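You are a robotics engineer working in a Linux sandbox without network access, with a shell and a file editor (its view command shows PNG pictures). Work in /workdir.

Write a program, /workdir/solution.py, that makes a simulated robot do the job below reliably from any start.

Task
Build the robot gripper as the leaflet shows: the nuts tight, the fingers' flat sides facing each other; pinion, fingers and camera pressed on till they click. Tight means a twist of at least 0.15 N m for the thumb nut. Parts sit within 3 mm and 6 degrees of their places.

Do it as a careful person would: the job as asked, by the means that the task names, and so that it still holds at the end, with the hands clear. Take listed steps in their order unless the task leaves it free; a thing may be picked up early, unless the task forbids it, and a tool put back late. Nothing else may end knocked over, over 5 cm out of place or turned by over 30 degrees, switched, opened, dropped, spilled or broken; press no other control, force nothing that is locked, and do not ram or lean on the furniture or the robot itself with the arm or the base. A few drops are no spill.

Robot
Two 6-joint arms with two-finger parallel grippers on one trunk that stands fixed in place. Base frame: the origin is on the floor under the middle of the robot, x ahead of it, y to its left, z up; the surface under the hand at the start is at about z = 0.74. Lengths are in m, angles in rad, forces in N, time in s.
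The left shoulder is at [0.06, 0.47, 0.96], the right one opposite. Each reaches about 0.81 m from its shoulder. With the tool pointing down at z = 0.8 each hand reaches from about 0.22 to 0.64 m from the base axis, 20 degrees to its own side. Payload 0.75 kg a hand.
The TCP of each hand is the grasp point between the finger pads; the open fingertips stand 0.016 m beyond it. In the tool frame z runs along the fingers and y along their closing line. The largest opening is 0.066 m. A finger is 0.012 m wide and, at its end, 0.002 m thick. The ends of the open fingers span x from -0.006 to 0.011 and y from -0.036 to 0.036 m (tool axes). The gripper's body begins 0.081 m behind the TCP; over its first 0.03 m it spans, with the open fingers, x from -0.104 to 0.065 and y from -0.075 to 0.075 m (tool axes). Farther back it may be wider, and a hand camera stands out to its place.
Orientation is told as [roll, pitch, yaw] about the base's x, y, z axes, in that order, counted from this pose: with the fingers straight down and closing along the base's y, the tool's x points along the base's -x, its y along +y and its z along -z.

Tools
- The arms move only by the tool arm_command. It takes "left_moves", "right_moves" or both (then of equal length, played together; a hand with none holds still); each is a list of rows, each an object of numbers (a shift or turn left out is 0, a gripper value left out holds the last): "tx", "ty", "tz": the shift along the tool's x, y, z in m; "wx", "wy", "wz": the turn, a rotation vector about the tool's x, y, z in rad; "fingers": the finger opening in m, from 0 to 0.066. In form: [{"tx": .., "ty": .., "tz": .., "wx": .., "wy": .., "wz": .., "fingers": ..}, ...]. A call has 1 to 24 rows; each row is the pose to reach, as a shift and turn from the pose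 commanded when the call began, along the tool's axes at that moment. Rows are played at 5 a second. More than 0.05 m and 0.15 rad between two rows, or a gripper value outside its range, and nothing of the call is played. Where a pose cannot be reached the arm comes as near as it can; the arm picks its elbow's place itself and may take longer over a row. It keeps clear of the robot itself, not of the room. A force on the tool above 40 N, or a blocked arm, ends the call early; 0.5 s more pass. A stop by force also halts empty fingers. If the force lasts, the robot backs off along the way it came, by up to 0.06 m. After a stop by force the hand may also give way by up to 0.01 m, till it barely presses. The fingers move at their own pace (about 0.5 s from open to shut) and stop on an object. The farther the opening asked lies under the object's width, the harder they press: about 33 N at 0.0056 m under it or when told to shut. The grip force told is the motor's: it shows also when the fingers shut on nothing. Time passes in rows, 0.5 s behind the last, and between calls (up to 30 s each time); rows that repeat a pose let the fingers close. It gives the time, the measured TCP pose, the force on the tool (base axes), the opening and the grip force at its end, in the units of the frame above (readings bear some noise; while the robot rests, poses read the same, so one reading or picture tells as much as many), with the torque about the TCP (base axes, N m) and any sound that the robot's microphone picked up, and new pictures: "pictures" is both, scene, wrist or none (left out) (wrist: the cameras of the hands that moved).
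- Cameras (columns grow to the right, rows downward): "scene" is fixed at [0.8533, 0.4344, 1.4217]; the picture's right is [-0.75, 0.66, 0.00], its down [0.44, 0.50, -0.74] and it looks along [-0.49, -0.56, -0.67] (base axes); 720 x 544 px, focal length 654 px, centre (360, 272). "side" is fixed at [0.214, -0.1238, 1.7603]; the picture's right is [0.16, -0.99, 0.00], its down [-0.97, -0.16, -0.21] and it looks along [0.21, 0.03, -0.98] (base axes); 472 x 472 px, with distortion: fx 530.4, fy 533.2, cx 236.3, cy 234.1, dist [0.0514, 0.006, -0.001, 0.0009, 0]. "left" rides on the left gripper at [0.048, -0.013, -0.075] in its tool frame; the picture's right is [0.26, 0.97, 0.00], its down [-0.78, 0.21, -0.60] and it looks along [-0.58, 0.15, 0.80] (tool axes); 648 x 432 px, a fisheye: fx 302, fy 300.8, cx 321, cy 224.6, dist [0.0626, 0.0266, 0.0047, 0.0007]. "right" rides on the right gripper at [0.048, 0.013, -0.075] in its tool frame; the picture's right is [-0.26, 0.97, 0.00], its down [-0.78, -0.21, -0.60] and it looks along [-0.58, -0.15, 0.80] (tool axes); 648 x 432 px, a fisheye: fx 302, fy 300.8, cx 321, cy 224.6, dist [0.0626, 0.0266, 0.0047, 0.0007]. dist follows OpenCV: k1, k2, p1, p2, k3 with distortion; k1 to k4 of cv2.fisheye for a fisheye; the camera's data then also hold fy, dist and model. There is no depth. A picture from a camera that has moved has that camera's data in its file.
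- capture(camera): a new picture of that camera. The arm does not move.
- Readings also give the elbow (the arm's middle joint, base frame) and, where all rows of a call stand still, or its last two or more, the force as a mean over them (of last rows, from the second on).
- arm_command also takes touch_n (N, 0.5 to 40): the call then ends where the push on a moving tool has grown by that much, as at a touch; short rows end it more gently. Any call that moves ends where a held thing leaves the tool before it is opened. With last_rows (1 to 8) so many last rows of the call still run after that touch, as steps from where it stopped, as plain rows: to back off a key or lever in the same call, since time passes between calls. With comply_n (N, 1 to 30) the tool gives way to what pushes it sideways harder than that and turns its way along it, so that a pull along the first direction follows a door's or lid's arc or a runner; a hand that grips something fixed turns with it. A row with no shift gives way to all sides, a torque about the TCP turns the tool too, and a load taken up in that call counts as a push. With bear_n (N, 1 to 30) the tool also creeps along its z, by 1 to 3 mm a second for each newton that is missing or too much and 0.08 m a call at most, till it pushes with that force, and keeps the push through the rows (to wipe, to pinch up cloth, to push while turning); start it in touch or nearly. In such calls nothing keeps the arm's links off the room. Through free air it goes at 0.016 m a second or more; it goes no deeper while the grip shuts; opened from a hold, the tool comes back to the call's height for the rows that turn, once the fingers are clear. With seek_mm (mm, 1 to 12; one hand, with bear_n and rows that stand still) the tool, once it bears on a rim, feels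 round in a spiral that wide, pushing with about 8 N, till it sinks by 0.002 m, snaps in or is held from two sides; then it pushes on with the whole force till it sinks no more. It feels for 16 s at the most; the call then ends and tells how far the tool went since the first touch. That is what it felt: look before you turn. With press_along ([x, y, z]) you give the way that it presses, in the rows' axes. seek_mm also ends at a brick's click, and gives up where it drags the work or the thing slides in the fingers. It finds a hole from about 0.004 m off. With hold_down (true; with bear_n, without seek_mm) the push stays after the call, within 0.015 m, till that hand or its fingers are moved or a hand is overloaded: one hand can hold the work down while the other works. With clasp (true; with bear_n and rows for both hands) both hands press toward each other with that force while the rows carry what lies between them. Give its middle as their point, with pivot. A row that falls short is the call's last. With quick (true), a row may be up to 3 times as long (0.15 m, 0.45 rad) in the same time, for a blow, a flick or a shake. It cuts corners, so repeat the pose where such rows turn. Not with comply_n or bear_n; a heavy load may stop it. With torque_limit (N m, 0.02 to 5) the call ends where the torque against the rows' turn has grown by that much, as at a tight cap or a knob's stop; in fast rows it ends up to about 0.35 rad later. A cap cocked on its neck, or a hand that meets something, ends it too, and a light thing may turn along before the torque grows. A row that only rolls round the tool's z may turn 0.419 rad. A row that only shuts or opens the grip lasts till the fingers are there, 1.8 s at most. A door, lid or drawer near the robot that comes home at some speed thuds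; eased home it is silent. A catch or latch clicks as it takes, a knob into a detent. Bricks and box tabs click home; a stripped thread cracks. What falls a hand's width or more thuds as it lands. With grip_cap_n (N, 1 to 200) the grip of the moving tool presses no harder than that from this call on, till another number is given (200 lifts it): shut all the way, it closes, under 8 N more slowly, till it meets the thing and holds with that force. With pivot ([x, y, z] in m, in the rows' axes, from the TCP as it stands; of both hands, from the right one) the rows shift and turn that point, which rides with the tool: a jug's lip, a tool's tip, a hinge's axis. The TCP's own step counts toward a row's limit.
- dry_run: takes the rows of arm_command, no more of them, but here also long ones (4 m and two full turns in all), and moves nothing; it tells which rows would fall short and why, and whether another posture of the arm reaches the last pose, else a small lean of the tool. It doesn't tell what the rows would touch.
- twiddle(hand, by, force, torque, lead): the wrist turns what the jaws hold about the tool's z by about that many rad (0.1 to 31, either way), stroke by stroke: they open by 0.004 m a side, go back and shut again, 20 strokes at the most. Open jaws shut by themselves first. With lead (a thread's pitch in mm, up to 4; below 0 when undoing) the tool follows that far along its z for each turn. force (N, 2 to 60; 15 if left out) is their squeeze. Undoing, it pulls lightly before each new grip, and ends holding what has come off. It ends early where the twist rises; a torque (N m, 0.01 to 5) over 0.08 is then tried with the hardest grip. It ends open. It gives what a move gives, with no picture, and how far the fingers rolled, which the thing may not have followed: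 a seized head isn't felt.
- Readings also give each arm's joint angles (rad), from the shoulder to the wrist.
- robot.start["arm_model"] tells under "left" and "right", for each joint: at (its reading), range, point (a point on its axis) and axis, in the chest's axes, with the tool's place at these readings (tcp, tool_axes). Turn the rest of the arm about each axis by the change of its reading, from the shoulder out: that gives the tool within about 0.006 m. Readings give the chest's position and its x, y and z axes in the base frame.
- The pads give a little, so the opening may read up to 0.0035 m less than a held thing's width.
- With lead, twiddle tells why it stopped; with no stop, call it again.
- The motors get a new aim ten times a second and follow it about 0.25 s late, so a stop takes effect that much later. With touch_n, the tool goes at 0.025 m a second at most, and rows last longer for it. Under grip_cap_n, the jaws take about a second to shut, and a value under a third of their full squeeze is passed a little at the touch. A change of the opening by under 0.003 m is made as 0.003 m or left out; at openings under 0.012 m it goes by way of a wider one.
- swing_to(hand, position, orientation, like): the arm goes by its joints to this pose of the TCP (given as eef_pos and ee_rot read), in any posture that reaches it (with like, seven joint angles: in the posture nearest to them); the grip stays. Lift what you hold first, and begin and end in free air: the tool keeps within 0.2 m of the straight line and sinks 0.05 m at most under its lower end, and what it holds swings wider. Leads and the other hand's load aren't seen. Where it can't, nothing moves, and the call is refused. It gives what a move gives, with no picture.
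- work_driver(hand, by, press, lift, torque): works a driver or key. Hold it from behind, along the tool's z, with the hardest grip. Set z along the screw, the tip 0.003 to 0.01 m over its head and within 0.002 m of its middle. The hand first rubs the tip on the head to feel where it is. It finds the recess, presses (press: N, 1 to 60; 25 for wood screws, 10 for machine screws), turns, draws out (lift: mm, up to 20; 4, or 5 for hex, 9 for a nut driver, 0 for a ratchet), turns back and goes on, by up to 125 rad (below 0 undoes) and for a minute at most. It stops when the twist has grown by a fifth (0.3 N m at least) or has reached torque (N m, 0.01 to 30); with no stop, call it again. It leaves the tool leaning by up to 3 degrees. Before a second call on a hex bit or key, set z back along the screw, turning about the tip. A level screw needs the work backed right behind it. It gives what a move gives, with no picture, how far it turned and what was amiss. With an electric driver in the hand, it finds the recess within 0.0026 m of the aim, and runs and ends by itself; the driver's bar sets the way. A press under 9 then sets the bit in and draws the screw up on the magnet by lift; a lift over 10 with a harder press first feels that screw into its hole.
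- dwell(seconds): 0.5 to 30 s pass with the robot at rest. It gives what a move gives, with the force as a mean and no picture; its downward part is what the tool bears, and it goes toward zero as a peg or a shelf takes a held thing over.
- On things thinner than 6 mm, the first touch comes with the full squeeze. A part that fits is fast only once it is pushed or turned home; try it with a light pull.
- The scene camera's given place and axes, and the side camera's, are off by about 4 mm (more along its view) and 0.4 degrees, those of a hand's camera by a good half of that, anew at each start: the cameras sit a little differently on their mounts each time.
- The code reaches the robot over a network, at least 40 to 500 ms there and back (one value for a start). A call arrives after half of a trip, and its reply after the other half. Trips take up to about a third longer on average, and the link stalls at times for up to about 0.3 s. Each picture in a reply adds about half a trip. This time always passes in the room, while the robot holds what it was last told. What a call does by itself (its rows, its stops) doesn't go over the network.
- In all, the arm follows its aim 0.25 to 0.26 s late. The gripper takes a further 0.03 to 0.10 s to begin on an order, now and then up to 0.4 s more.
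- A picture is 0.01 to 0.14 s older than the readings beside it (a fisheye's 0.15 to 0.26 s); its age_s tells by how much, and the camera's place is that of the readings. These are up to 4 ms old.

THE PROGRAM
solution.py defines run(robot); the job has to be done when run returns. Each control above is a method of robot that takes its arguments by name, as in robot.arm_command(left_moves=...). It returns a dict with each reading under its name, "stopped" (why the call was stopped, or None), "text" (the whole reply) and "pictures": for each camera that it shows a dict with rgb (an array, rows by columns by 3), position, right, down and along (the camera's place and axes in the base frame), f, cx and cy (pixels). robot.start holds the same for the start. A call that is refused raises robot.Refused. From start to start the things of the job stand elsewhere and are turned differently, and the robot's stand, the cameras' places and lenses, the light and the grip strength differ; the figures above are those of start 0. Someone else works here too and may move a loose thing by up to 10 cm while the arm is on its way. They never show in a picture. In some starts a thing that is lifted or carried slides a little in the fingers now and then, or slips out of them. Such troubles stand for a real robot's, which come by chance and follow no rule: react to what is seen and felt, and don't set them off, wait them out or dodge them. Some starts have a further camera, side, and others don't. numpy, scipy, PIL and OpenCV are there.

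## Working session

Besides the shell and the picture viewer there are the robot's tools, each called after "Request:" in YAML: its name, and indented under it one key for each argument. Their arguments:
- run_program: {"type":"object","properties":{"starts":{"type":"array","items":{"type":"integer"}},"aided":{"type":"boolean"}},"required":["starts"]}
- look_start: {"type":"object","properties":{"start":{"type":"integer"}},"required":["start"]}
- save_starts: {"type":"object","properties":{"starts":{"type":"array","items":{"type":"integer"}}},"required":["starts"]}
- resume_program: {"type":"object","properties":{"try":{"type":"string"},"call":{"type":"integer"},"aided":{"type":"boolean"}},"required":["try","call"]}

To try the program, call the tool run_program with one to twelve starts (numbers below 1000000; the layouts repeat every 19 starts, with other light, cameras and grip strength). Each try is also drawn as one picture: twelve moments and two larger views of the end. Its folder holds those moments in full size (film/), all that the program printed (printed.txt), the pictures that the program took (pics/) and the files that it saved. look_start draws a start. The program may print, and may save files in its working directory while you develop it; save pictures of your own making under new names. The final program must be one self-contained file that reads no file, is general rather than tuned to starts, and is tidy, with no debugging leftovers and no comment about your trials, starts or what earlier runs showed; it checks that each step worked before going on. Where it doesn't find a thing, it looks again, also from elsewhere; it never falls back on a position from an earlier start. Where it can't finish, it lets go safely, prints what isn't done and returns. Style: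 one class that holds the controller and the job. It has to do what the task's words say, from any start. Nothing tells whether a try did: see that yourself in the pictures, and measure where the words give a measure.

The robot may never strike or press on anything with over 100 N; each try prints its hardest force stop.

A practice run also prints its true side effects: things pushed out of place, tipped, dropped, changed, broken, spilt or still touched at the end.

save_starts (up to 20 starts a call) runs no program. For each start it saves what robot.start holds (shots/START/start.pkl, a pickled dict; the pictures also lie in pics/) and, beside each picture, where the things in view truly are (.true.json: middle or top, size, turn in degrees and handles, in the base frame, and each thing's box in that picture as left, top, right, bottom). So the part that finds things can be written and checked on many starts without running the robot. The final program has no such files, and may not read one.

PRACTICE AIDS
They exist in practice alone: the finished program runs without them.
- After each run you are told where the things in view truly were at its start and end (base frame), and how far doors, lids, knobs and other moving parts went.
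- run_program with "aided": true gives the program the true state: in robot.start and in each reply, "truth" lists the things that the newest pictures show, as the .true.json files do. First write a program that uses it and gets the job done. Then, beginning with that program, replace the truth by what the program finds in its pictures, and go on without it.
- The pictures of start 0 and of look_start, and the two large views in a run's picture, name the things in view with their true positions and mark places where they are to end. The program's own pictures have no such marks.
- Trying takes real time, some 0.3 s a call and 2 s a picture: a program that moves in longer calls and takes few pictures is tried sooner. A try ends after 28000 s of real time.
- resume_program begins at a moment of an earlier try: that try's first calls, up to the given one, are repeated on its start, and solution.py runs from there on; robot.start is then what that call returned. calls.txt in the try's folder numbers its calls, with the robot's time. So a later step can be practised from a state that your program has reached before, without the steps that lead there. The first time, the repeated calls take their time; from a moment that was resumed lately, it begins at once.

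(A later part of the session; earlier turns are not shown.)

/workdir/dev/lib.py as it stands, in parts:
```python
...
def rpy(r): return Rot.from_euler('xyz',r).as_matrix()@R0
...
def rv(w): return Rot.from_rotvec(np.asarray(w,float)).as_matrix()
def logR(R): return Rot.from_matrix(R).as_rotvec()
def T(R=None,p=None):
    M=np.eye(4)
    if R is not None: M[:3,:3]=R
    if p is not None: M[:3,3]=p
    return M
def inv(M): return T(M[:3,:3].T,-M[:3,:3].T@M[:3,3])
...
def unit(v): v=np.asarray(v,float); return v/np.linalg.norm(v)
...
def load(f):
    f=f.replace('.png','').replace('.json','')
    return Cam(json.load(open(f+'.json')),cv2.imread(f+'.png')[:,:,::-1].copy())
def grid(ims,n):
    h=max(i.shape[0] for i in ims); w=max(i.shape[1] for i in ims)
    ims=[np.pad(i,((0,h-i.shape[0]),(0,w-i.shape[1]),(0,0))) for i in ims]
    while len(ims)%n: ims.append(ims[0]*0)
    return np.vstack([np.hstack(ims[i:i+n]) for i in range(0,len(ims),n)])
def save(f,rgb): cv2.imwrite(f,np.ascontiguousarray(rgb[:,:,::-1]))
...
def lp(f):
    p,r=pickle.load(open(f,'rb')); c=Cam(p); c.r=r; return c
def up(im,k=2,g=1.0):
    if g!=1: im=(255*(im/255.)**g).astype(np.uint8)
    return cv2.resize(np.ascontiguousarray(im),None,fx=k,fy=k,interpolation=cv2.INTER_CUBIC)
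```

View /workdir/tmp/a.png

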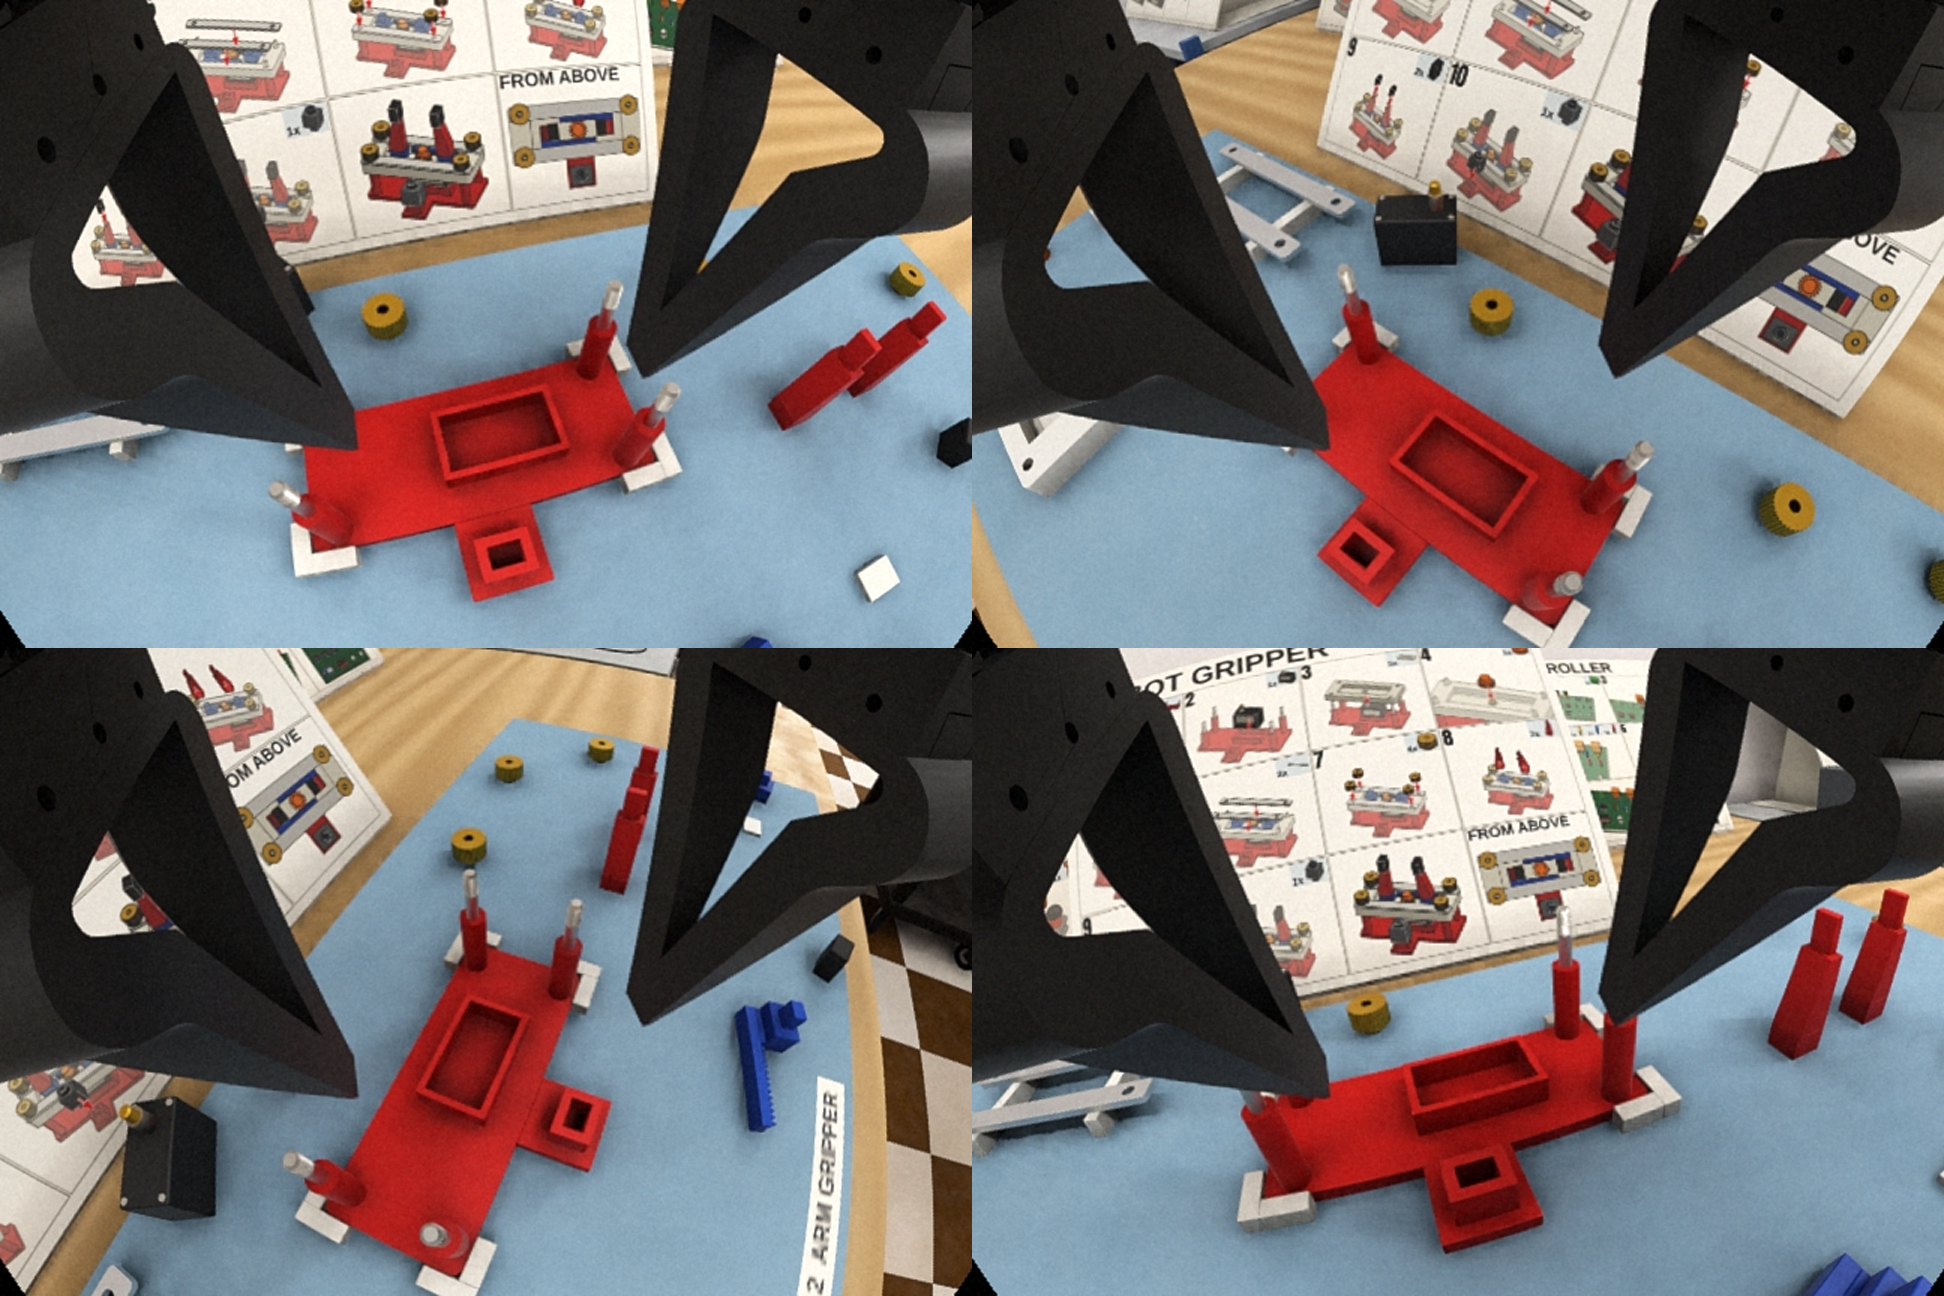

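View /workdir/tmp/b.png

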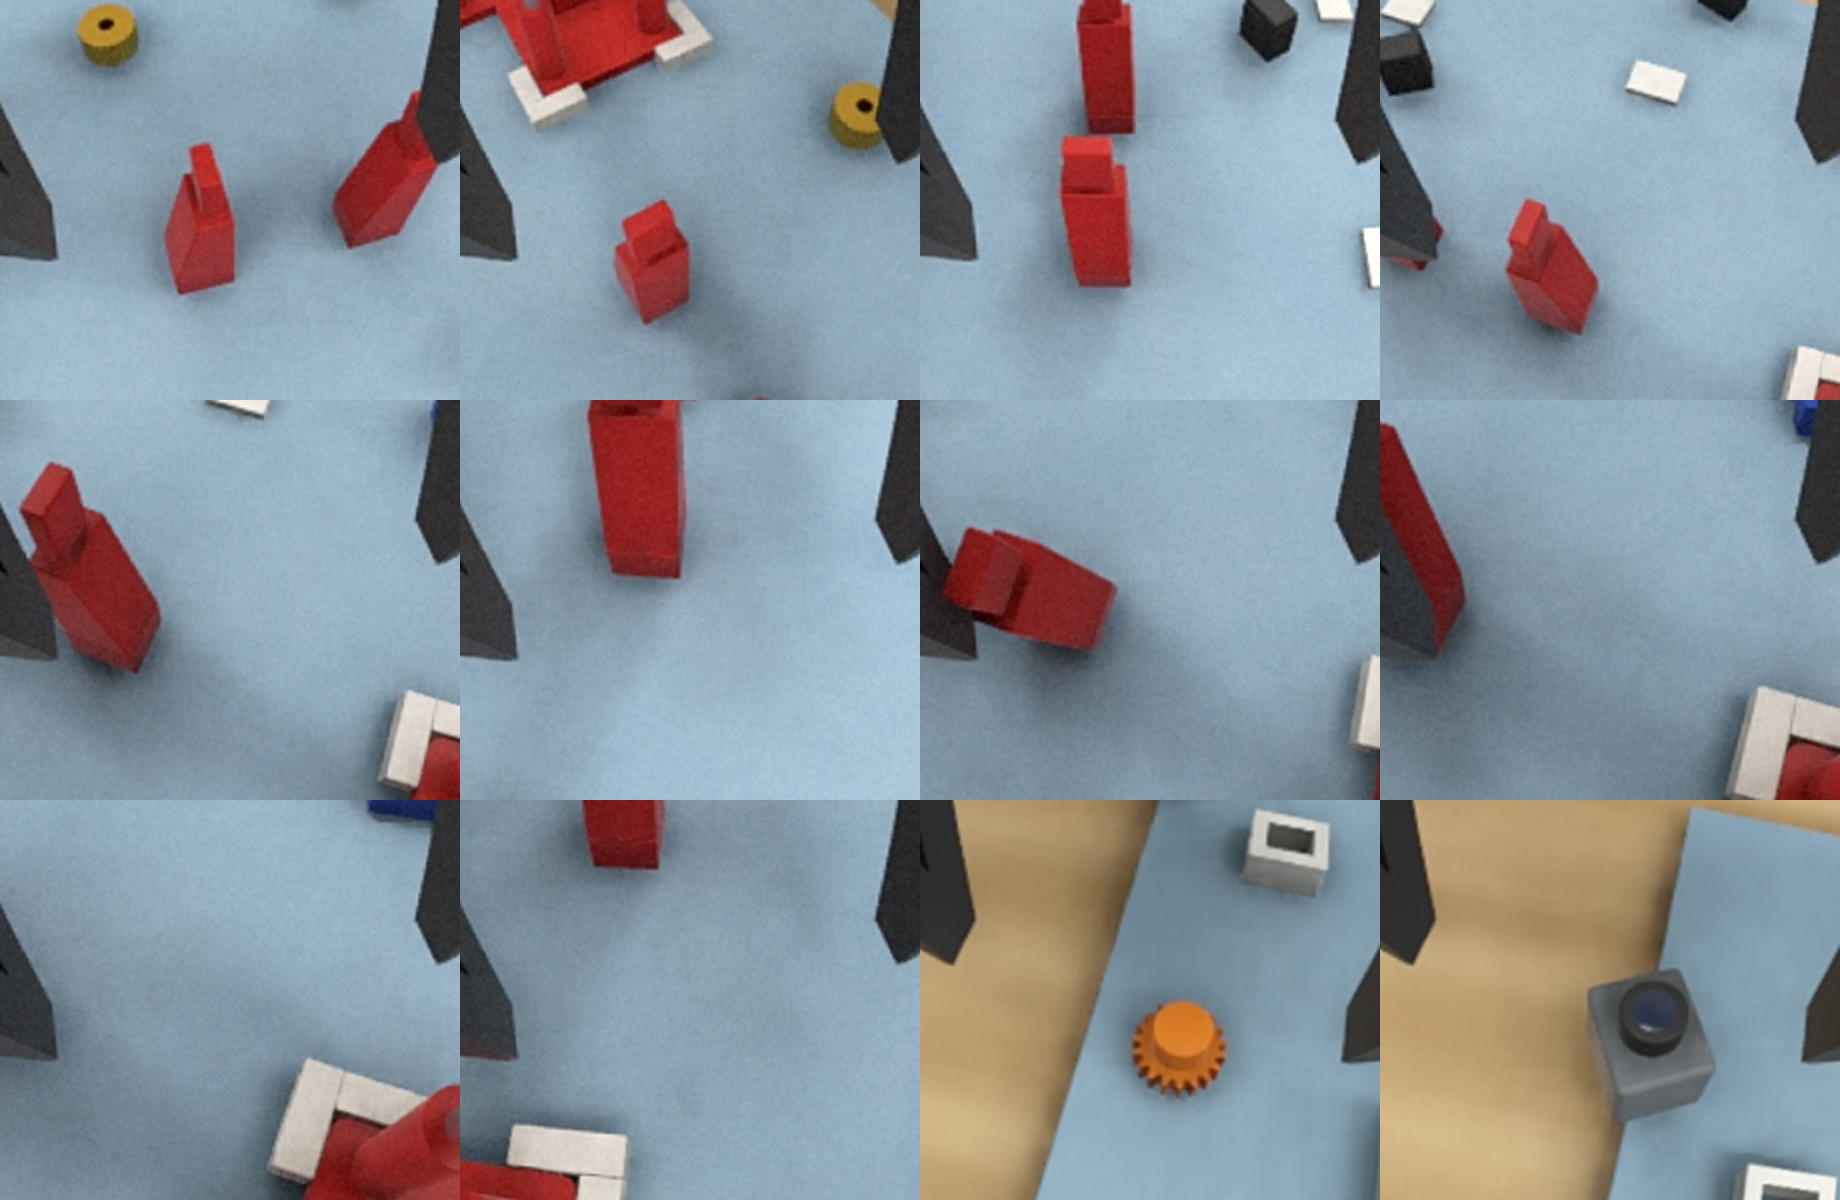

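```bash
cd /workdir/dev; cat >> lib.py <<'EOF'
def Rx(a): c,s=np.cos(a),np.sin(a); return np.array([[1,0,0],[0,c,-s],[0,s,c]])
def Ry(a): c,s=np.cos(a),np.sin(a); return np.array([[c,0,s],[0,1,0],[-s,0,c]])
def Rz(a): c,s=np.cos(a),np.sin(a); return np.array([[c,-s,0],[s,c,0],[0,0,1]])
CT=np.array([[0,0,1.],[0,1,0],[-1,0,0]])
L1,L2,L3=0.30594,0.3,0.1998
def SH(h): return np.array([0.06,0.47 if h=='left' else -0.47,0.9601])
def fk(h,q):
    B=Rz(q[0]); U=B@Ry(q[1]); F=U@Ry(q[2]); W=F@Rx(q[3])@Ry(q[4])@Rx(q[5])
    return T(W@CT,SH(h)+L1*U[:,0]+L2*F[:,0]+L3*W[:,0])
def ik(h,M,lim=0.601):
    w=M[:3,3]-L3*M[:3,2]-SH(h); d=np.linalg.norm(w)
    if d>lim or d<0.15: return None
    q0=np.arctan2(w[1],w[0]); q2=np.arccos((d*d-L1*L1-L2*L2)/(2*L1*L2))
    q1=-np.arcsin(w[2]/d)-np.arctan2(L2*np.sin(q2),L1+L2*np.cos(q2))
    W=(Rz(q0)@Ry(q1+q2)).T@M[:3,:3]@CT.T
    return np.array([q0,q1,q2,np.arctan2(W[1,0],-W[2,0]),np.arccos(np.clip(W[0,0],-1,1)),np.arctan2(W[0,1],W[0,2])])
class B:
    def __init__(s,robot):
        s.r=robot; s.last=robot.start
        s.cmd={h:s.pose(h) for h in('left','right')}
    def pose(s,h): return T(rpy(s.last[h+'_ee_rot']),s.last[h+'_eef_pos'])
    def q(s,h): return ik(h,s.pose(h),0.6059)
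    def play(s,h,Ms,fingers=None,**kw):
        for i in range(0,len(Ms),24):
            I=inv(s.cmd[h]); rows=[]
            for M in Ms[i:i+24]:
                D=I@M; rows.append(dict(zip(('tx','ty','tz','wx','wy','wz'),map(float,np.r_[D[:3,3],logR(D[:3,:3])]))))
            if fingers is not None: rows[0]['fingers']=fingers
            s.last=s.r.arm_command(**{h+'_moves':rows},**kw)
            if s.last['stopped']:
                print('STOP',s.last['stopped']); s.cmd[h]=s.pose(h); return s.last
            s.cmd[h]=M
        return s.last
    def goq(s,h,q,**kw):
        qa=ik(h,s.cmd[h],0.6059)
        n=1
        while 1:
            Ms=[fk(h,qa+(q-qa)*i/n) for i in range(n+1)]
            Ds=[inv(a)@b for a,b in zip(Ms,Ms[1:])]
            if max(max(np.linalg.norm(D[:3,3])/0.045,np.linalg.norm(logR(D[:3,:3]))/0.14) for D in Ds)<1: break
            n+=1
        return s.play(h,Ms[1:]+Ms[-1:],**kw)
    def go(s,h,p,R,**kw):
        q=ik(h,T(R,p))
        if q is None or abs(q[5])>3.0: print('UNREACH',h,p,q); return None
        return s.goq(h,q,**kw)
    def line(s,h,M,step=0.02,**kw):
        A=s.cmd[h]; D=inv(A)@M; w=logR(D[:3,:3]); n=max(1,int(np.ceil(max(np.linalg.norm(D[:3,3])/step,np.linalg.norm(w)/0.13))))
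        return s.play(h,[A@T(rv(w*i/n),D[:3,3]*i/n) for i in range(1,n+1)],**kw)
    def snap(s,h,tag):
        c=s.r.capture(camera=h)
        pickle.dump((c['pictures'][h],{k:v for k,v in s.last.items() if k!='pictures'}),open(tag+'.pkl','wb'))
EOF
python3 -c "
from lib import *
d=pickle.load(open('../shots/0/start.pkl','rb'))
for h in ('left','right'):
    M=T(rpy(d[h+'_ee_rot']),d[h+'_eef_pos']);q=ik(h,M);print(q.round(4),d[h+'_joint angles'],abs(fk(h,q)-M).max())
"
cd ..; cat > solution.py <<'EOF'
import sys; sys.path.insert(0,'/workdir/dev')
from lib import *
def run(robot):
    t0=time.time()
    a=B(robot); h='right'; log=[]
    a.go('left',[0.33,0.35,1.0],rpy([0,0,0]))
    for P,R in (([0.46,-0.10,0.87],rpy([0,0,0])),([0.48,0.0,0.87],rv([0.3,-0.3,0])@rpy([0,0,0]))):
        a.go(h,P,R); q0=ik(h,a.cmd[h])
        for j in range(6):
            for d in (0.03,0.03,0.026,0.022,0.018,0.014,0.01,0.005,0,-0.03,0):
                q=q0.copy();q[j]+=d; a.goq(h,q); log.append((j,d,q,a.q(h),a.last[h+'_ft_force'],a.last['time_s']))
    for k in range(4):
        a.last=robot.dwell(seconds=5); log.append((9,0,q,a.q(h),a.last[h+'_ft_force'],a.last['time_s']))
    pickle.dump(log,open('fr.pkl','wb'))
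    print('real',time.time()-t0,a.last['time_s'])
EOF
```

```text
[-7.3220e-01 -1.1525e+00  1.2539e+00 -5.0000e-04  1.4850e+00 -7.2710e-01] [0.733, 0.222, 0.0, 1.45, 0.0, 1.485, 0.728] 4.440892098500626e-16
[ 7.8390e-01 -9.5800e-01  1.1164e+00 -8.0000e-04  1.4287e+00  7.8100e-01] [0.784, 0.417, 0.0, 1.311, -0.002, 1.429, 0.78] 1.1102230246251565e-16
```

Request:
run_program:
  starts: [0,1,2]

```text
start 0: the program ran to its end; ended at 163 s after 139 calls; force stops 0; side effects: none; picture: runs/006_start0/film.png
truly, at the start (base frame, m): servo middle [0.559, -0.009, 0.776], turned 127.0 degrees; rack track middle [0.348, 0.115, 0.758], turned -90.0 degrees; rack middle [0.328, -0.158, 0.763], turned 104.0 degrees; keeper strip middle [0.506, 0.115, 0.764], turned -90.0 degrees; fingertip pad middle [0.375, -0.343, 0.761], turned -147.0 degrees; rack middle [0.359, -0.423, 0.763], turned -11.0 degrees; keeper strip middle [0.552, 0.115, 0.764], turned -90.0 degrees; fingertip pad middle [0.294, -0.239, 0.761], turned -22.0 degrees; pinion middle [0.386, 0.238, 0.758], turned 90.0 degrees; finger middle [0.433, -0.255, 0.782], turned -90.0 degrees; finger middle [0.433, -0.31, 0.782], turned -90.0 degrees; thumb nut middle [0.538, -0.343, 0.758], turned -116.0 degrees; thumb nut middle [0.54, -0.073, 0.758], turned -53.0 degrees; thumb nut middle [0.478, -0.407, 0.758], turned 142.0 degrees; thumb nut middle [0.526, -0.242, 0.758], turned -81.0 degrees; wrist camera middle [0.476, 0.259, 0.771], turned 28.0 degrees
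truly, at the end (base frame, m): servo middle [0.559, -0.009, 0.776], turned 127.0 degrees; rack track middle [0.348, 0.115, 0.758], turned -90.0 degrees; rack middle [0.328, -0.158, 0.763], turned 104.0 degrees; keeper strip middle [0.506, 0.115, 0.764], turned -90.0 degrees; fingertip pad middle [0.375, -0.343, 0.761], turned -147.0 degrees; rack middle [0.359, -0.423, 0.763], turned -11.0 degrees; keeper strip middle [0.552, 0.115, 0.764], turned -90.0 degrees; fingertip pad middle [0.294, -0.239, 0.761], turned -22.0 degrees; pinion middle [0.386, 0.238, 0.758], turned 90.0 degrees; finger middle [0.433, -0.255, 0.782], turned -90.0 degrees; finger middle [0.433, -0.31, 0.782], turned -90.0 degrees; thumb nut middle [0.538, -0.343, 0.758], turned -116.0 degrees; thumb nut middle [0.54, -0.073, 0.758], turned -53.0 degrees; thumb nut middle [0.478, -0.407, 0.758], turned 142.0 degrees; thumb nut middle [0.526, -0.242, 0.758], turned -81.0 degrees; wrist camera middle [0.476, 0.259, 0.771], turned 28.0 degrees
real 107.03414702415466 163.3

start 1: the program ran to its end; ended at 172 s after 139 calls; force stops 0; side effects: none; picture: runs/006_start1/film.png
truly, at the start (base frame, m): servo middle [0.569, 0.023, 0.776], turned -12.0 degrees; rack track middle [0.39, 0.254, 0.758], turned 120.0 degrees; rack middle [0.366, -0.229, 0.763], turned -174.0 degrees; keeper strip middle [0.506, 0.215, 0.764], turned -90.0 degrees; fingertip pad middle [0.484, -0.101, 0.761], turned -32.0 degrees; rack middle [0.313, -0.333, 0.763], turned 71.0 degrees; keeper strip middle [0.552, 0.215, 0.764], turned -90.0 degrees; fingertip pad middle [0.385, -0.29, 0.761], turned 174.0 degrees; pinion middle [0.362, 0.382, 0.748], turned -176.0 degrees; finger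 middle [0.433, -0.155, 0.782], turned -90.0 degrees; finger middle [0.433, -0.21, 0.782], turned -90.0 degrees; thumb nut middle [0.468, -0.373, 0.748], turned 99.0 degrees; thumb nut middle [0.576, -0.174, 0.758], turned -94.0 degrees; thumb nut middle [0.557, -0.075, 0.758], turned -79.0 degrees; thumb nut middle [0.507, -0.344, 0.758], turned 103.0 degrees; wrist camera middle [0.416, 0.124, 0.771], turned -71.0 degrees
truly, at the end (base frame, m): servo middle [0.569, 0.023, 0.776], turned -12.0 degrees; rack track middle [0.39, 0.254, 0.758], turned 120.0 degrees; rack middle [0.366, -0.229, 0.763], turned -174.0 degrees; keeper strip middle [0.506, 0.215, 0.764], turned -90.0 degrees; fingertip pad middle [0.484, -0.101, 0.761], turned -32.0 degrees; rack middle [0.313, -0.333, 0.763], turned 71.0 degrees; keeper strip middle [0.552, 0.215, 0.764], turned -90.0 degrees; fingertip pad middle [0.385, -0.29, 0.761], turned 174.0 degrees; pinion middle [0.362, 0.382, 0.748], turned -176.0 degrees; finger middle [0.433, -0.155, 0.782], turned -90.0 degrees; finger middle [0.433, -0.21, 0.782], turned -90.0 degrees; thumb nut middle [0.468, -0.373, 0.748], turned 99.0 degrees; thumb nut middle [0.576, -0.174, 0.758], turned -94.0 degrees; thumb nut middle [0.557, -0.075, 0.758], turned -79.0 degrees; thumb nut middle [0.507, -0.344, 0.758], turned 103.0 degrees; wrist camera middle [0.416, 0.124, 0.771], turned -71.0 degrees
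real 115.68305683135986 171.4

start 2: the program ran to its end; ended at 183 s after 139 calls; force stops 0; side effects: none; picture: runs/006_start2/film.png
truly, at the start (base frame, m): servo middle [0.552, -0.09, 0.776], turned -47.0 degrees; rack track middle [0.325, -0.013, 0.758], turned 81.0 degrees; rack middle [0.355, -0.255, 0.763], turned 104.0 degrees; keeper strip middle [0.506, 0.115, 0.764], turned -90.0 degrees; fingertip pad middle [0.309, -0.353, 0.761], turned -86.0 degrees; rack middle [0.585, -0.407, 0.763], turned -22.0 degrees; keeper strip middle [0.552, 0.115, 0.764], turned -90.0 degrees; fingertip pad middle [0.594, -0.362, 0.749], turned 86.0 degrees; pinion middle [0.377, 0.191, 0.758], turned 111.0 degrees; finger middle [0.433, -0.255, 0.782], turned -90.0 degrees; finger middle [0.433, -0.31, 0.782], turned -90.0 degrees; thumb nut middle [0.497, -0.229, 0.758], turned -56.0 degrees; thumb nut middle [0.45, -0.418, 0.758], turned 49.0 degrees; thumb nut middle [0.488, -0.346, 0.758], turned 152.0 degrees; thumb nut middle [0.354, -0.444, 0.758], turned -118.0 degrees; wrist camera middle [0.491, 0.229, 0.771], turned -134.0 degrees
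truly, at the end (base frame, m): servo middle [0.552, -0.09, 0.776], turned -47.0 degrees; rack track middle [0.325, -0.013, 0.758], turned 81.0 degrees; rack middle [0.355, -0.255, 0.763], turned 104.0 degrees; keeper strip middle [0.506, 0.115, 0.764], turned -90.0 degrees; fingertip pad middle [0.309, -0.353, 0.761], turned -86.0 degrees; rack middle [0.585, -0.407, 0.763], turned -22.0 degrees; keeper strip middle [0.552, 0.115, 0.764], turned -90.0 degrees; fingertip pad middle [0.594, -0.362, 0.749], turned 86.0 degrees; pinion middle [0.377, 0.191, 0.758], turned 111.0 degrees; finger middle [0.433, -0.255, 0.782], turned -90.0 degrees; finger middle [0.433, -0.31, 0.782], turned -90.0 degrees; thumb nut middle [0.497, -0.229, 0.758], turned -56.0 degrees; thumb nut middle [0.45, -0.418, 0.758], turned 49.0 degrees; thumb nut middle [0.488, -0.346, 0.758], turned 152.0 degrees; thumb nut middle [0.354, -0.444, 0.758], turned -118.0 degrees; wrist camera middle [0.491, 0.229, 0.771], turned -134.0 degrees
real 120.889399766922 183.3
```

```bash
cd /workdir; ls -la --time-style=full-iso runs/*/fr.pkl; python3 -c "
import pickle,numpy as np,glob
np.set_printoptions(linewidth=200,precision=1,suppress=True)
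for f in sorted(glob.glob('runs/*/fr.pkl')):
    L=pickle.load(open(f,'rb'))
    print(f)
    for k in range(12):
        l=L[k*11:k*11+11]; j=l[0][0]
        print(j,np.array([(x[3][j]-x[2][j])*1000 for x in l]), 'others', (l[-1][3]-l[-1][2])*1000)
    for x in L[-4:]: print((x[3]-x[2])*1000,x[4],x[5])
"
```

```text
-rw-r--r-- 1 agent agent 28194 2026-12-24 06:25:25.582918126 +0000 runs/006_start0/fr.pkl
-rw-r--r-- 1 agent agent 28194 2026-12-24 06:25:35.750321115 +0000 runs/006_start1/fr.pkl
-rw-r--r-- 1 agent agent 28194 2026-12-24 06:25:41.143529841 +0000 runs/006_start2/fr.pkl
runs/006_start0/fr.pkl
0 [ 2.2  2.2  1.9  3.   2.9  3.1  2.9  2.   3.4 -1.2 -0.1] others [-0.1  3.8  0.8  0.7 -3.9 -0.3]
1 [-4.7 -4.7  0.4  3.4  8.2 12.1 16.3 20.6 19.3 24.1 -1.1] others [ 0.  -1.1 -4.1 -1.5  6.6 -1.7]
2 [-16.  -14.4  -6.4  -3.8  -2.9  -4.3  -2.    2.2  -4.2   1.  -17.1] others [ -0.3   1.4 -17.1  -1.    4.4  -2.1]
3 [-1.7 -1.7  2.3  0.6  3.1  3.4  3.1  3.   2.9  0.9 -2.9] others [ 0.2  3.2 -6.6 -2.9  3.3 -1.2]
4 [ 3.2  2.4  6.4 10.4  0.2  4.2 -0.8  3.7  1.1  0.  -6. ] others [-0.6  3.8  0.7 -1.4 -6.  -1.3]
5 [-6.4 -6.3 -2.3  3.3  0.5  4.5  1.6 -1.3  3.7 -0.2 -9.4] others [-0.5  2.1 -0.9 -0.3  5.8 -9.4]
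0 [ 0.5  0.4  2.1  2.5  0.5  2.4  1.2 -0.4  1.4 -3.8  1.9] others [ 1.9 -5.9  2.6  1.2  0.8  3.4]
1 [-7.  -6.9 -1.9  2.7  5.3  8.5 14.9 19.6 24.5 26.9 -4. ] others [ 0.6 -4.   0.5 -0.8  0.4  2.9]
2 [-10.5  -9.3  -4.7  -5.2  -2.2  -5.8  -0.5  -3.1   0.7   1.1 -11.8] others [  0.4   1.4 -11.8  -0.8   5.2   4. ]
3 [-0.2 -2.1  1.9 -1.9  0.2 -2.8  1.2 -4.4  0.2  2.7 -1.9] others [-0.4  3.8 -4.9 -1.9  1.   3. ]
4 [ 0.1  0.5 10.9  8.   4.2  8.7  6.2 11.8 12.5  2.5  6.1] others [ 0.4  4.3 -5.  -1.1  6.1 -0.4]
5 [0.3 0.3 4.3 8.3 3.5 2.1 6.1 2.3 6.7 2.6 1.9] others [ 0.5  4.7 -5.2 -3.2  7.4  1.9]
[ 0.6  4.4 -4.6 -3.3  7.1  2.1] [-0.5, -1.1, 1.4] 146.4
[ 0.6  4.2 -3.9 -2.8  6.6  0.8] [-0.5, -0.6, -0.1] 152.1
[ 0.7  4.8 -4.9 -3.2  7.7  0.2] [0.3, -1.8, -0.5] 157.7
[ 0.4  4.6 -3.1 -3.1  6.1 -0. ] [-0.7, -0.8, 0.1] 163.3
runs/006_start1/fr.pkl
0 [ 1.4  1.3  2.4  1.9  1.6  0.9  0.4  1.2  1.7 -0.9  0.9] others [ 0.9 -1.4 -5.5  6.5  6.5 -0.4]
1 [-7.5 -7.9 -3.8  2.3  5.5  9.1 13.7 19.5 23.3 29.7 -1.1] others [ 0.  -1.1 -4.1  3.8  1.8 -2.8]
2 [-15.9 -14.  -10.1 -13.3  -5.8  -6.   -3.1  -5.1  -3.    1.5 -15.8] others [ -0.5   4.6 -15.8   3.9   4.9  -3.3]
3 [ 0.4  0.4  5.8  3.4  7.4  2.4  6.4  7.1  7.7  6.  -0.1] others [-1.   5.7 -6.1 -0.1  3.3 -0.9]
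4 [-6.  -4.   2.3  5.3 11.2  6.8  4.2  9.   7.   6.  -2.3] others [-0.6  4.5 -6.9  5.3 -2.3  0.3]
5 [-7.7 -7.6 -3.6  0.4 -0.5  3.   1.7  4.1  3.4 -2.  -4.4] others [-1.4  3.8 -4.   5.   2.5 -4.4]
0 [ 0.6 -0.3  0.2  2.7  1.5  1.2 -0.8  2.5 -0.2 -3.3  2.7] others [ 2.7  5.6 -5.9 -0.8  3.5  3.3]
1 [-10.1  -9.2  -5.3  -2.7   1.7   7.6  12.   16.1  20.8  22.4  -5.4] others [ 1.8 -5.4 -0.4 -0.2  2.  -0.4]
2 [-14.9 -14.3  -9.7  -4.   -2.5  -1.7   1.4   3.    6.    7.4  -6.5] others [ 1.2  0.3 -6.5  2.7  1.5 -2.5]
3 [-3.2 -1.   1.1  5.1  2.4  4.6  1.4  5.6  3.5  6.4 -2.4] others [ 1.1  1.7 -2.2 -2.4  4.5  5.6]
4 [-7.2 -3.6  2.1  7.8 10.4  8.8 13.   6.9 13.  12.5 -7.9] others [ 0.6  2.3 -1.6 -2.1 -7.9  7.8]
5 [-3.7 -3.9  0.1  4.2  1.   5.2  4.8  7.3  8.  -0.4 -3. ] others [ 0.7  2.9 -3.2  0.6  4.9 -3. ]
[ 0.7  3.3 -3.7  0.1  4.9 -1.8] [-2.6, -1.7, -0.7] 154.4
[ 0.7  4.2 -6.4  0.2  6.8 -1.9] [-3.3, -4.0, 0.1] 160.1
[ 0.5  5.  -8.2  0.3  7.8 -2.1] [-2.6, -2.5, -0.8] 165.8
[ 0.6  5.3 -8.9  0.2  8.1 -2. ] [-2.0, -1.6, 0.0] 171.4
runs/006_start2/fr.pkl
0 [4.2 4.2 3.6 5.4 5.8 1.9 3.3 4.2 1.8 2.8 4.8] others [ 4.8  5.5 -9.1 -0.1  6.5  2.8]
1 [-4.3 -3.3  2.4  6.4 10.6 13.3 18.4 22.4 27.3 35.5  9.5] others [  0.7   9.5 -19.3   1.9  14.9  -3.7]
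2 [-29.4 -27.2 -22.4 -12.2  -7.5 -12.2 -15.5  -7.5  -7.2  -6.9  -5.3] others [-0.9 10.2 -5.3  4.   3.7 -4.8]
3 [-3.6 -3.6  0.4  4.4  8.4  5.2  9.2  6.2  4.   4.9 -1.8] others [-1.8  9.6 -3.2 -1.8  2.  -5.5]
4 [-7.  -2.6  6.4  1.9  6.4  2.9  7.4  6.2  5.9  6.2  1.2] others [-2.   7.5 -5.7  2.8  1.2 -6.6]
5 [-3.8 -3.2  0.8  4.9 -1.2 -1.6 -3.2  1.6 -0.3 -0.6 -6.9] others [-1.2  9.4 -6.6  3.2  6.5 -6.9]
0 [-2.2 -1.8  1.9 -1.5 -1.4 -0.8  1.3  0.7 -0.2 -5.9 -0. ] others [-0.   0.4  0.3  2.8  4.3  0.5]
1 [ 3.1  3.6  7.1 10.8 15.7 19.9 23.6 28.6 32.2 30.7 -0.1] others [ -0.2  -0.1 -11.2   1.5   6.7   0.6]
2 [-18.5 -18.7 -13.9 -14.2  -9.7 -12.4 -17.2 -11.6 -11.6   4.  -20.8] others [ -1.    9.1 -20.8   3.2   9.7  -2.5]
3 [ 0.6  0.9 -0.1  2.1  6.3 10.7  1.5  6.5  3.7  5.1 -1.2] others [-1.6  9.2 -8.8 -1.2 11.3 -3. ]
4 [ 6.   5.5  9.5 12.9  7.  10.3 14.2 10.5 13.9 14.   7.5] others [  0.3  10.2 -10.8  -3.5   7.5   5.8]
5 [ 2.2  2.3  6.3  6.7 10.9  4.8 10.2 10.3 12.   3.2 -1.3] others [ 0.4  8.3 -5.7  0.5  6.1 -1.3]
[ 0.6  8.7 -5.1 -1.8  6.6  1.2] [2.9, 3.1, -0.1] 166.1
[ 0.1  8.4 -4.6  0.3  7.7  0. ] [1.6, 1.9, -0.4] 171.8
[-0.2  7.9 -3.3  0.4  6.8 -0.2] [1.3, 2.7, -0.3] 177.6
[-0.3  6.8 -1.6  0.5  6.2 -0.3] [1.8, 1.2, -1.0] 183.3
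```

```bash
cd /workdir; cat > solution.py <<'EOF'
import sys; sys.path.insert(0,'/workdir/dev')
from lib import *
def run(robot):
    t0=time.time()
    a=B(robot); h='right'; log=[]
    a.go('left',[0.33,0.35,1.0],rpy([0,0,0]))
    a.go(h,[0.46,-0.10,0.87],rpy([0,0,0]))
    def rec(k): log.append((k,a.cmd[h].copy(),a.pose(h),a.last[h+'_ft_force'],a.last['time_s'],a.pose('left')))
    for k in range(25): a.last=robot.dwell(seconds=0.5); rec(0)
    for k in range(25): a.play(h,[a.cmd[h]]); rec(1)
    for k in range(10): a.play('left',[a.cmd['left']]); rec(2)
    for k in range(25): a.line(h,T(None,[0,0,-0.002])@a.cmd[h]); rec(3)
    for k in range(25): a.line(h,T(None,[0,0,0.002])@a.cmd[h]); rec(4)
    for k in range(5):
        time.sleep(3); print(robot.capture(camera=h)['pictures'][h]['position'])
    pickle.dump(log,open('fr.pkl','wb'))
    print('real',time.time()-t0,a.last['time_s'])
    def view(h,P,R,dist,tag):
        sg=1 if h=='left' else -1
        d=unit(R@[-0.40,0,0.92])
        p=np.array(P)-d*dist-R@[0.048,-0.013*sg,-0.075]
        if a.go(h,[p[0],p[1],0.88],R) is None: return
        if a.go(h,p,R) is not None: a.snap(h,tag)
        a.go(h,[p[0],p[1],0.88],R)
    for n,P,top in (('rack',[0.328,-0.158,0.763],0.135),('pad',[0.294,-0.239,0.761],0.13),('nut',[0.526,-0.242,0.758],0.13)):
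        for k,R in enumerate(([0,0,0],[0,0,1.5],[0,0,2.8],[0,0,-1.5],[0,-0.6,0])):
            if n!='rack' and k in(2,3): continue
            view('right',P,rpy(R),top,f'{n}{k}')
    a.go(h,[0.36,-0.3,0.9],rpy([0,0,0]))
    for o in (0.066,0.05,0.035,0.02,0.01,0.0):
        a.play(h,[a.cmd[h]]*4,fingers=o); a.snap(h,f'open{int(o*1000)}')
    a.go(h,[0.33,-0.05,0.92],rpy([0,0,0]),fingers=0.03)
    for k,(p,R) in enumerate((([0.35,0.10,0.90],rpy([0,-0.5,-1.57])),([0.42,0.08,0.90],rpy([0,-0.5,-2.1])),([0.25,0.08,0.90],rpy([0,-0.5,-1.0])))):
        a.go('left',p,R); a.snap('left',f'grip{k}')
    print('real',time.time()-t0,a.last['time_s'])
EOF
```

```text
(no output)
```

Request:
run_program:
  starts: [0]

```text
start 0: the program ran to its end; ended at 208 s after 182 calls; force stops 0; side effects: none; picture: runs/007_start0/film.png
truly, at the start (base frame, m): servo middle [0.559, -0.009, 0.776], turned 127.0 degrees; rack track middle [0.348, 0.115, 0.758], turned -90.0 degrees; rack middle [0.328, -0.158, 0.763], turned 104.0 degrees; keeper strip middle [0.506, 0.115, 0.764], turned -90.0 degrees; fingertip pad middle [0.375, -0.343, 0.761], turned -147.0 degrees; rack middle [0.359, -0.423, 0.763], turned -11.0 degrees; keeper strip middle [0.552, 0.115, 0.764], turned -90.0 degrees; fingertip pad middle [0.294, -0.239, 0.761], turned -22.0 degrees; pinion middle [0.386, 0.238, 0.758], turned 90.0 degrees; finger middle [0.433, -0.255, 0.782], turned -90.0 degrees; finger middle [0.433, -0.31, 0.782], turned -90.0 degrees; thumb nut middle [0.538, -0.343, 0.758], turned -116.0 degrees; thumb nut middle [0.54, -0.073, 0.758], turned -53.0 degrees; thumb nut middle [0.478, -0.407, 0.758], turned 142.0 degrees; thumb nut middle [0.526, -0.242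, 0.758], turned -81.0 degrees; wrist camera middle [0.476, 0.259, 0.771], turned 28.0 degrees
truly, at the end (base frame, m): servo middle [0.559, -0.009, 0.776], turned 127.0 degrees; rack track middle [0.348, 0.115, 0.758], turned -90.0 degrees; rack middle [0.328, -0.158, 0.763], turned 104.0 degrees; keeper strip middle [0.506, 0.115, 0.764], turned -90.0 degrees; fingertip pad middle [0.375, -0.343, 0.761], turned -147.0 degrees; rack middle [0.359, -0.423, 0.763], turned -11.0 degrees; keeper strip middle [0.552, 0.115, 0.764], turned -90.0 degrees; fingertip pad middle [0.34, -0.328, 0.761], turned -4.0 degrees; pinion middle [0.386, 0.238, 0.758], turned 90.0 degrees; finger middle [0.433, -0.255, 0.782], turned -90.0 degrees; finger middle [0.433, -0.31, 0.782], turned -90.0 degrees; thumb nut middle [0.538, -0.343, 0.758], turned -116.0 degrees; thumb nut middle [0.54, -0.073, 0.758], turned -53.0 degrees; thumb nut middle [0.478, -0.407, 0.758], turned 142.0 degrees; thumb nut middle [0.526, -0.242, 0.758], turned -81.0 degrees; wrist camera middle [0.476, 0.259, 0.771], turned 28.0 degrees
[ 0.4123 -0.0879  0.9319]
[ 0.4123 -0.0879  0.9326]
[ 0.4124 -0.0877  0.9337]
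[ 0.4126 -0.0876  0.9347]
[ 0.4126 -0.0878  0.9354]
real 102.32033586502075 102.0
real 177.14829683303833 207.8
```

```bash
cd /workdir/dev; python3 -c "
from lib import *
np.set_printoptions(linewidth=220,precision=1,suppress=True)
D=sorted(glob.glob('../runs/*'))[-1]+'/'
L=pickle.load(open(D+'fr.pkl','rb'))
for k in range(5):
    l=[x for x in L if x[0]==k]
    print(k,l[0][4],l[-1][4]); print(np.array([(x[2][:3,3]-x[1][:3,3])*1000 for x in l]).T)
    if k in(0,3): print(np.array([(ik('right',x[2])-ik('right',x[1]))*1000 for x in l]).T.round(0))
ims=[up(lp(D+n+'.pkl').rgb[::-1,::-1][170:370,210:440],2,0.7) for n in ('rack0','rack1','rack2','rack3','rack4','pad0','pad1','pad4','nut0','nut4')]
D='../runs/005_start0/'
ims+=[up(lp(D+n+'.pkl').rgb[::-1,::-1][170:370,210:440],2,0.7) for n in ('cam1','cam2')]
save('../tmp/b.png',grid(ims,4))
ims=[up(lp(D+n+'.pkl').rgb[::-1,::-1][100:432,100:550],1.4) for n in ('track0','track1','keeper0','keeper2','servo0','servo1')]
save('../tmp/a.png',grid(ims,3))
"
```

```text
0 4.3 31.2
[[-0.2 -0.   0.1  0.4  0.5  0.6  0.7  0.8  0.9  0.9  0.9  1.   1.   1.1  1.1  1.2  1.2  1.2  1.2  1.3  1.5  1.5  1.5  1.5  1.6]
 [ 1.   1.1  1.3  1.3  1.4  1.5  1.5  1.6  1.7  1.7  1.8  1.8  1.9  1.9  2.   2.   2.   2.   2.1  2.1  2.1  2.1  2.1  2.1  2.1]
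 [ 1.5  1.6  1.6  1.4  1.4  1.4  1.4  1.4  1.4  1.3  1.2  1.2  1.1  1.1  1.1  1.   0.9  0.9  0.8  0.8  0.9  0.9  0.8  0.7  0.7]]
[[  2.   2.   2.   1.   1.   1.   1.   2.   2.   1.   1.   1.   1.   1.   1.   1.   1.   1.   1.   1.   1.   1.   1.   1.   1.]
 [  5.   5.   6.   6.   7.   8.   8.   7.   8.   7.   7.   8.   8.   8.   9.   9.   9.   9.   9.  10.  10.  10.  10.  11.  11.]
 [-14. -15. -16. -17. -18. -19. -20. -18. -19. -17. -17. -18. -18. -19. -20. -20. -20. -20. -20. -21. -22. -22. -22. -22. -23.]
 [ -0.  -1.  -1.  -0.  -0.  -0.  -0.  -1.  -1.   0.   0.   0.   0.   0.   0.   0.   0.   0.   0.   0.   0.   0.   0.   0.   0.]
 [ 13.  13.  14.  13.  14.  14.  14.  12.  13.  10.  10.  11.  11.  11.  11.  11.  11.  11.  11.  11.  12.  12.  12.  11.  12.]
 [  5.   5.   5.   4.   4.   4.   4.   5.   5.   4.   4.   4.   4.   4.   4.   4.   4.   4.   4.   4.   4.   4.   4.   4.   4.]]
1 32.0 51.9
[[ 1.6  1.6  1.6  1.6  1.6  1.6  1.6  1.5  1.5  1.5  1.5  1.5  1.5  1.5  1.5  1.5  1.5  1.5  1.5  1.5  1.5  1.5  1.5  1.6  1.6]
 [ 2.1  2.1  2.2  2.2  2.2  2.2  2.2  2.3  2.3  2.3  2.3  2.3  2.3  2.3  2.3  2.3  2.3  2.3  2.3  2.3  2.3  2.3  2.3  1.9  1.9]
 [ 0.6  0.6  0.5  0.5  0.5  0.4  0.4  0.2  0.2  0.1  0.1  0.1 -0.  -0.  -0.1 -0.1 -0.1 -0.2 -0.2 -0.2 -0.3 -0.3 -0.3 -0.4 -0.4]]
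2 52.8 60.2
[[ 1.6  1.6  1.6  1.6  1.6  1.6  1.6  1.6  1.6  1.6]
 [ 1.9  1.9  1.9  1.9  1.9  1.9  1.9  1.9  1.9  1.9]
 [-0.4 -0.5 -0.5 -0.5 -0.6 -0.6 -0.6 -0.7 -0.7 -0.7]]
3 61.0 81.1
[[2.2 2.1 1.7 1.3 1.1 1.8 1.3 1.6 2.  1.6 1.9 1.6 1.  1.4 1.4 1.5 1.7 1.2 1.6 1.3 1.3 0.6 0.4 1.2 1.6]
 [2.7 2.4 2.3 2.1 1.8 2.6 2.  2.2 2.5 2.2 2.5 2.  1.6 1.8 1.7 2.  2.3 1.9 2.2 1.9 1.6 1.1 0.8 1.6 2.1]
 [1.4 1.9 2.5 2.7 3.  4.8 4.9 6.5 7.1 7.  6.6 6.2 5.5 6.1 6.8 6.9 7.  6.6 7.1 6.3 6.4 6.  4.9 5.3 5.7]]
[[  1.   1.   1.   1.   1.   1.   0.   0.   1.   1.   1.   1.   0.   0.  -0.   1.   1.   1.   1.   1.   0.   0.   0.   0.   1.]
 [ 11.  10.   7.   5.   3.   2.  -0.  -3.  -3.  -5.  -3.  -5.  -6.  -5.  -6.  -6.  -5.  -7.  -7.  -6.  -7.  -7.  -4.  -4.  -3.]
 [-26. -24. -22. -19. -16. -21. -17. -17. -19. -15. -18. -12.  -8. -12. -12. -12. -15.  -9. -12. -10.  -8.  -7.  -9. -10. -14.]
 [  0.   0.   0.   0.   0.   0.   2.   2.   0.   0.   0.   0.   2.   2.   2.   0.   0.   0.   1.   1.   1.   1.   2.   1.   0.]
 [ 12.  12.  12.  11.  10.  11.  11.  11.  12.  10.  10.   7.   5.   8.  10.   8.  10.   6.   8.   7.   6.  10.  12.   8.  10.]
 [  4.   4.   4.   4.   4.   5.   4.   4.   5.   5.   5.   4.   4.   4.   3.   5.   5.   5.   4.   3.   3.   4.   3.   4.   5.]]
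4 81.9 102.0
[[  1.5   0.8   0.2  -0.1  -0.8  -1.9  -1.8  -1.9  -2.4  -2.5  -2.9  -3.1  -3.2  -3.5  -3.4  -3.4  -3.3  -3.2  -2.5  -2.4  -2.7  -2.9  -3.2  -3.3  -2.3]
 [  2.    1.3   0.8   0.5  -0.2  -1.3  -1.2  -1.1  -1.5  -1.7  -2.1  -2.5  -2.7  -2.8  -2.5  -2.4  -2.4  -2.2  -1.6  -1.7  -2.2  -2.2  -2.3  -2.5  -1.8]
 [  3.4   1.5  -0.6  -2.6  -4.5  -6.3  -7.   -8.1  -9.8 -10.9 -12.6 -14.3 -15.  -15.5 -15.8 -14.9 -15.7 -15.1 -14.1 -13.9 -14.8 -16.  -16.1 -16.5 -14.6]]
```

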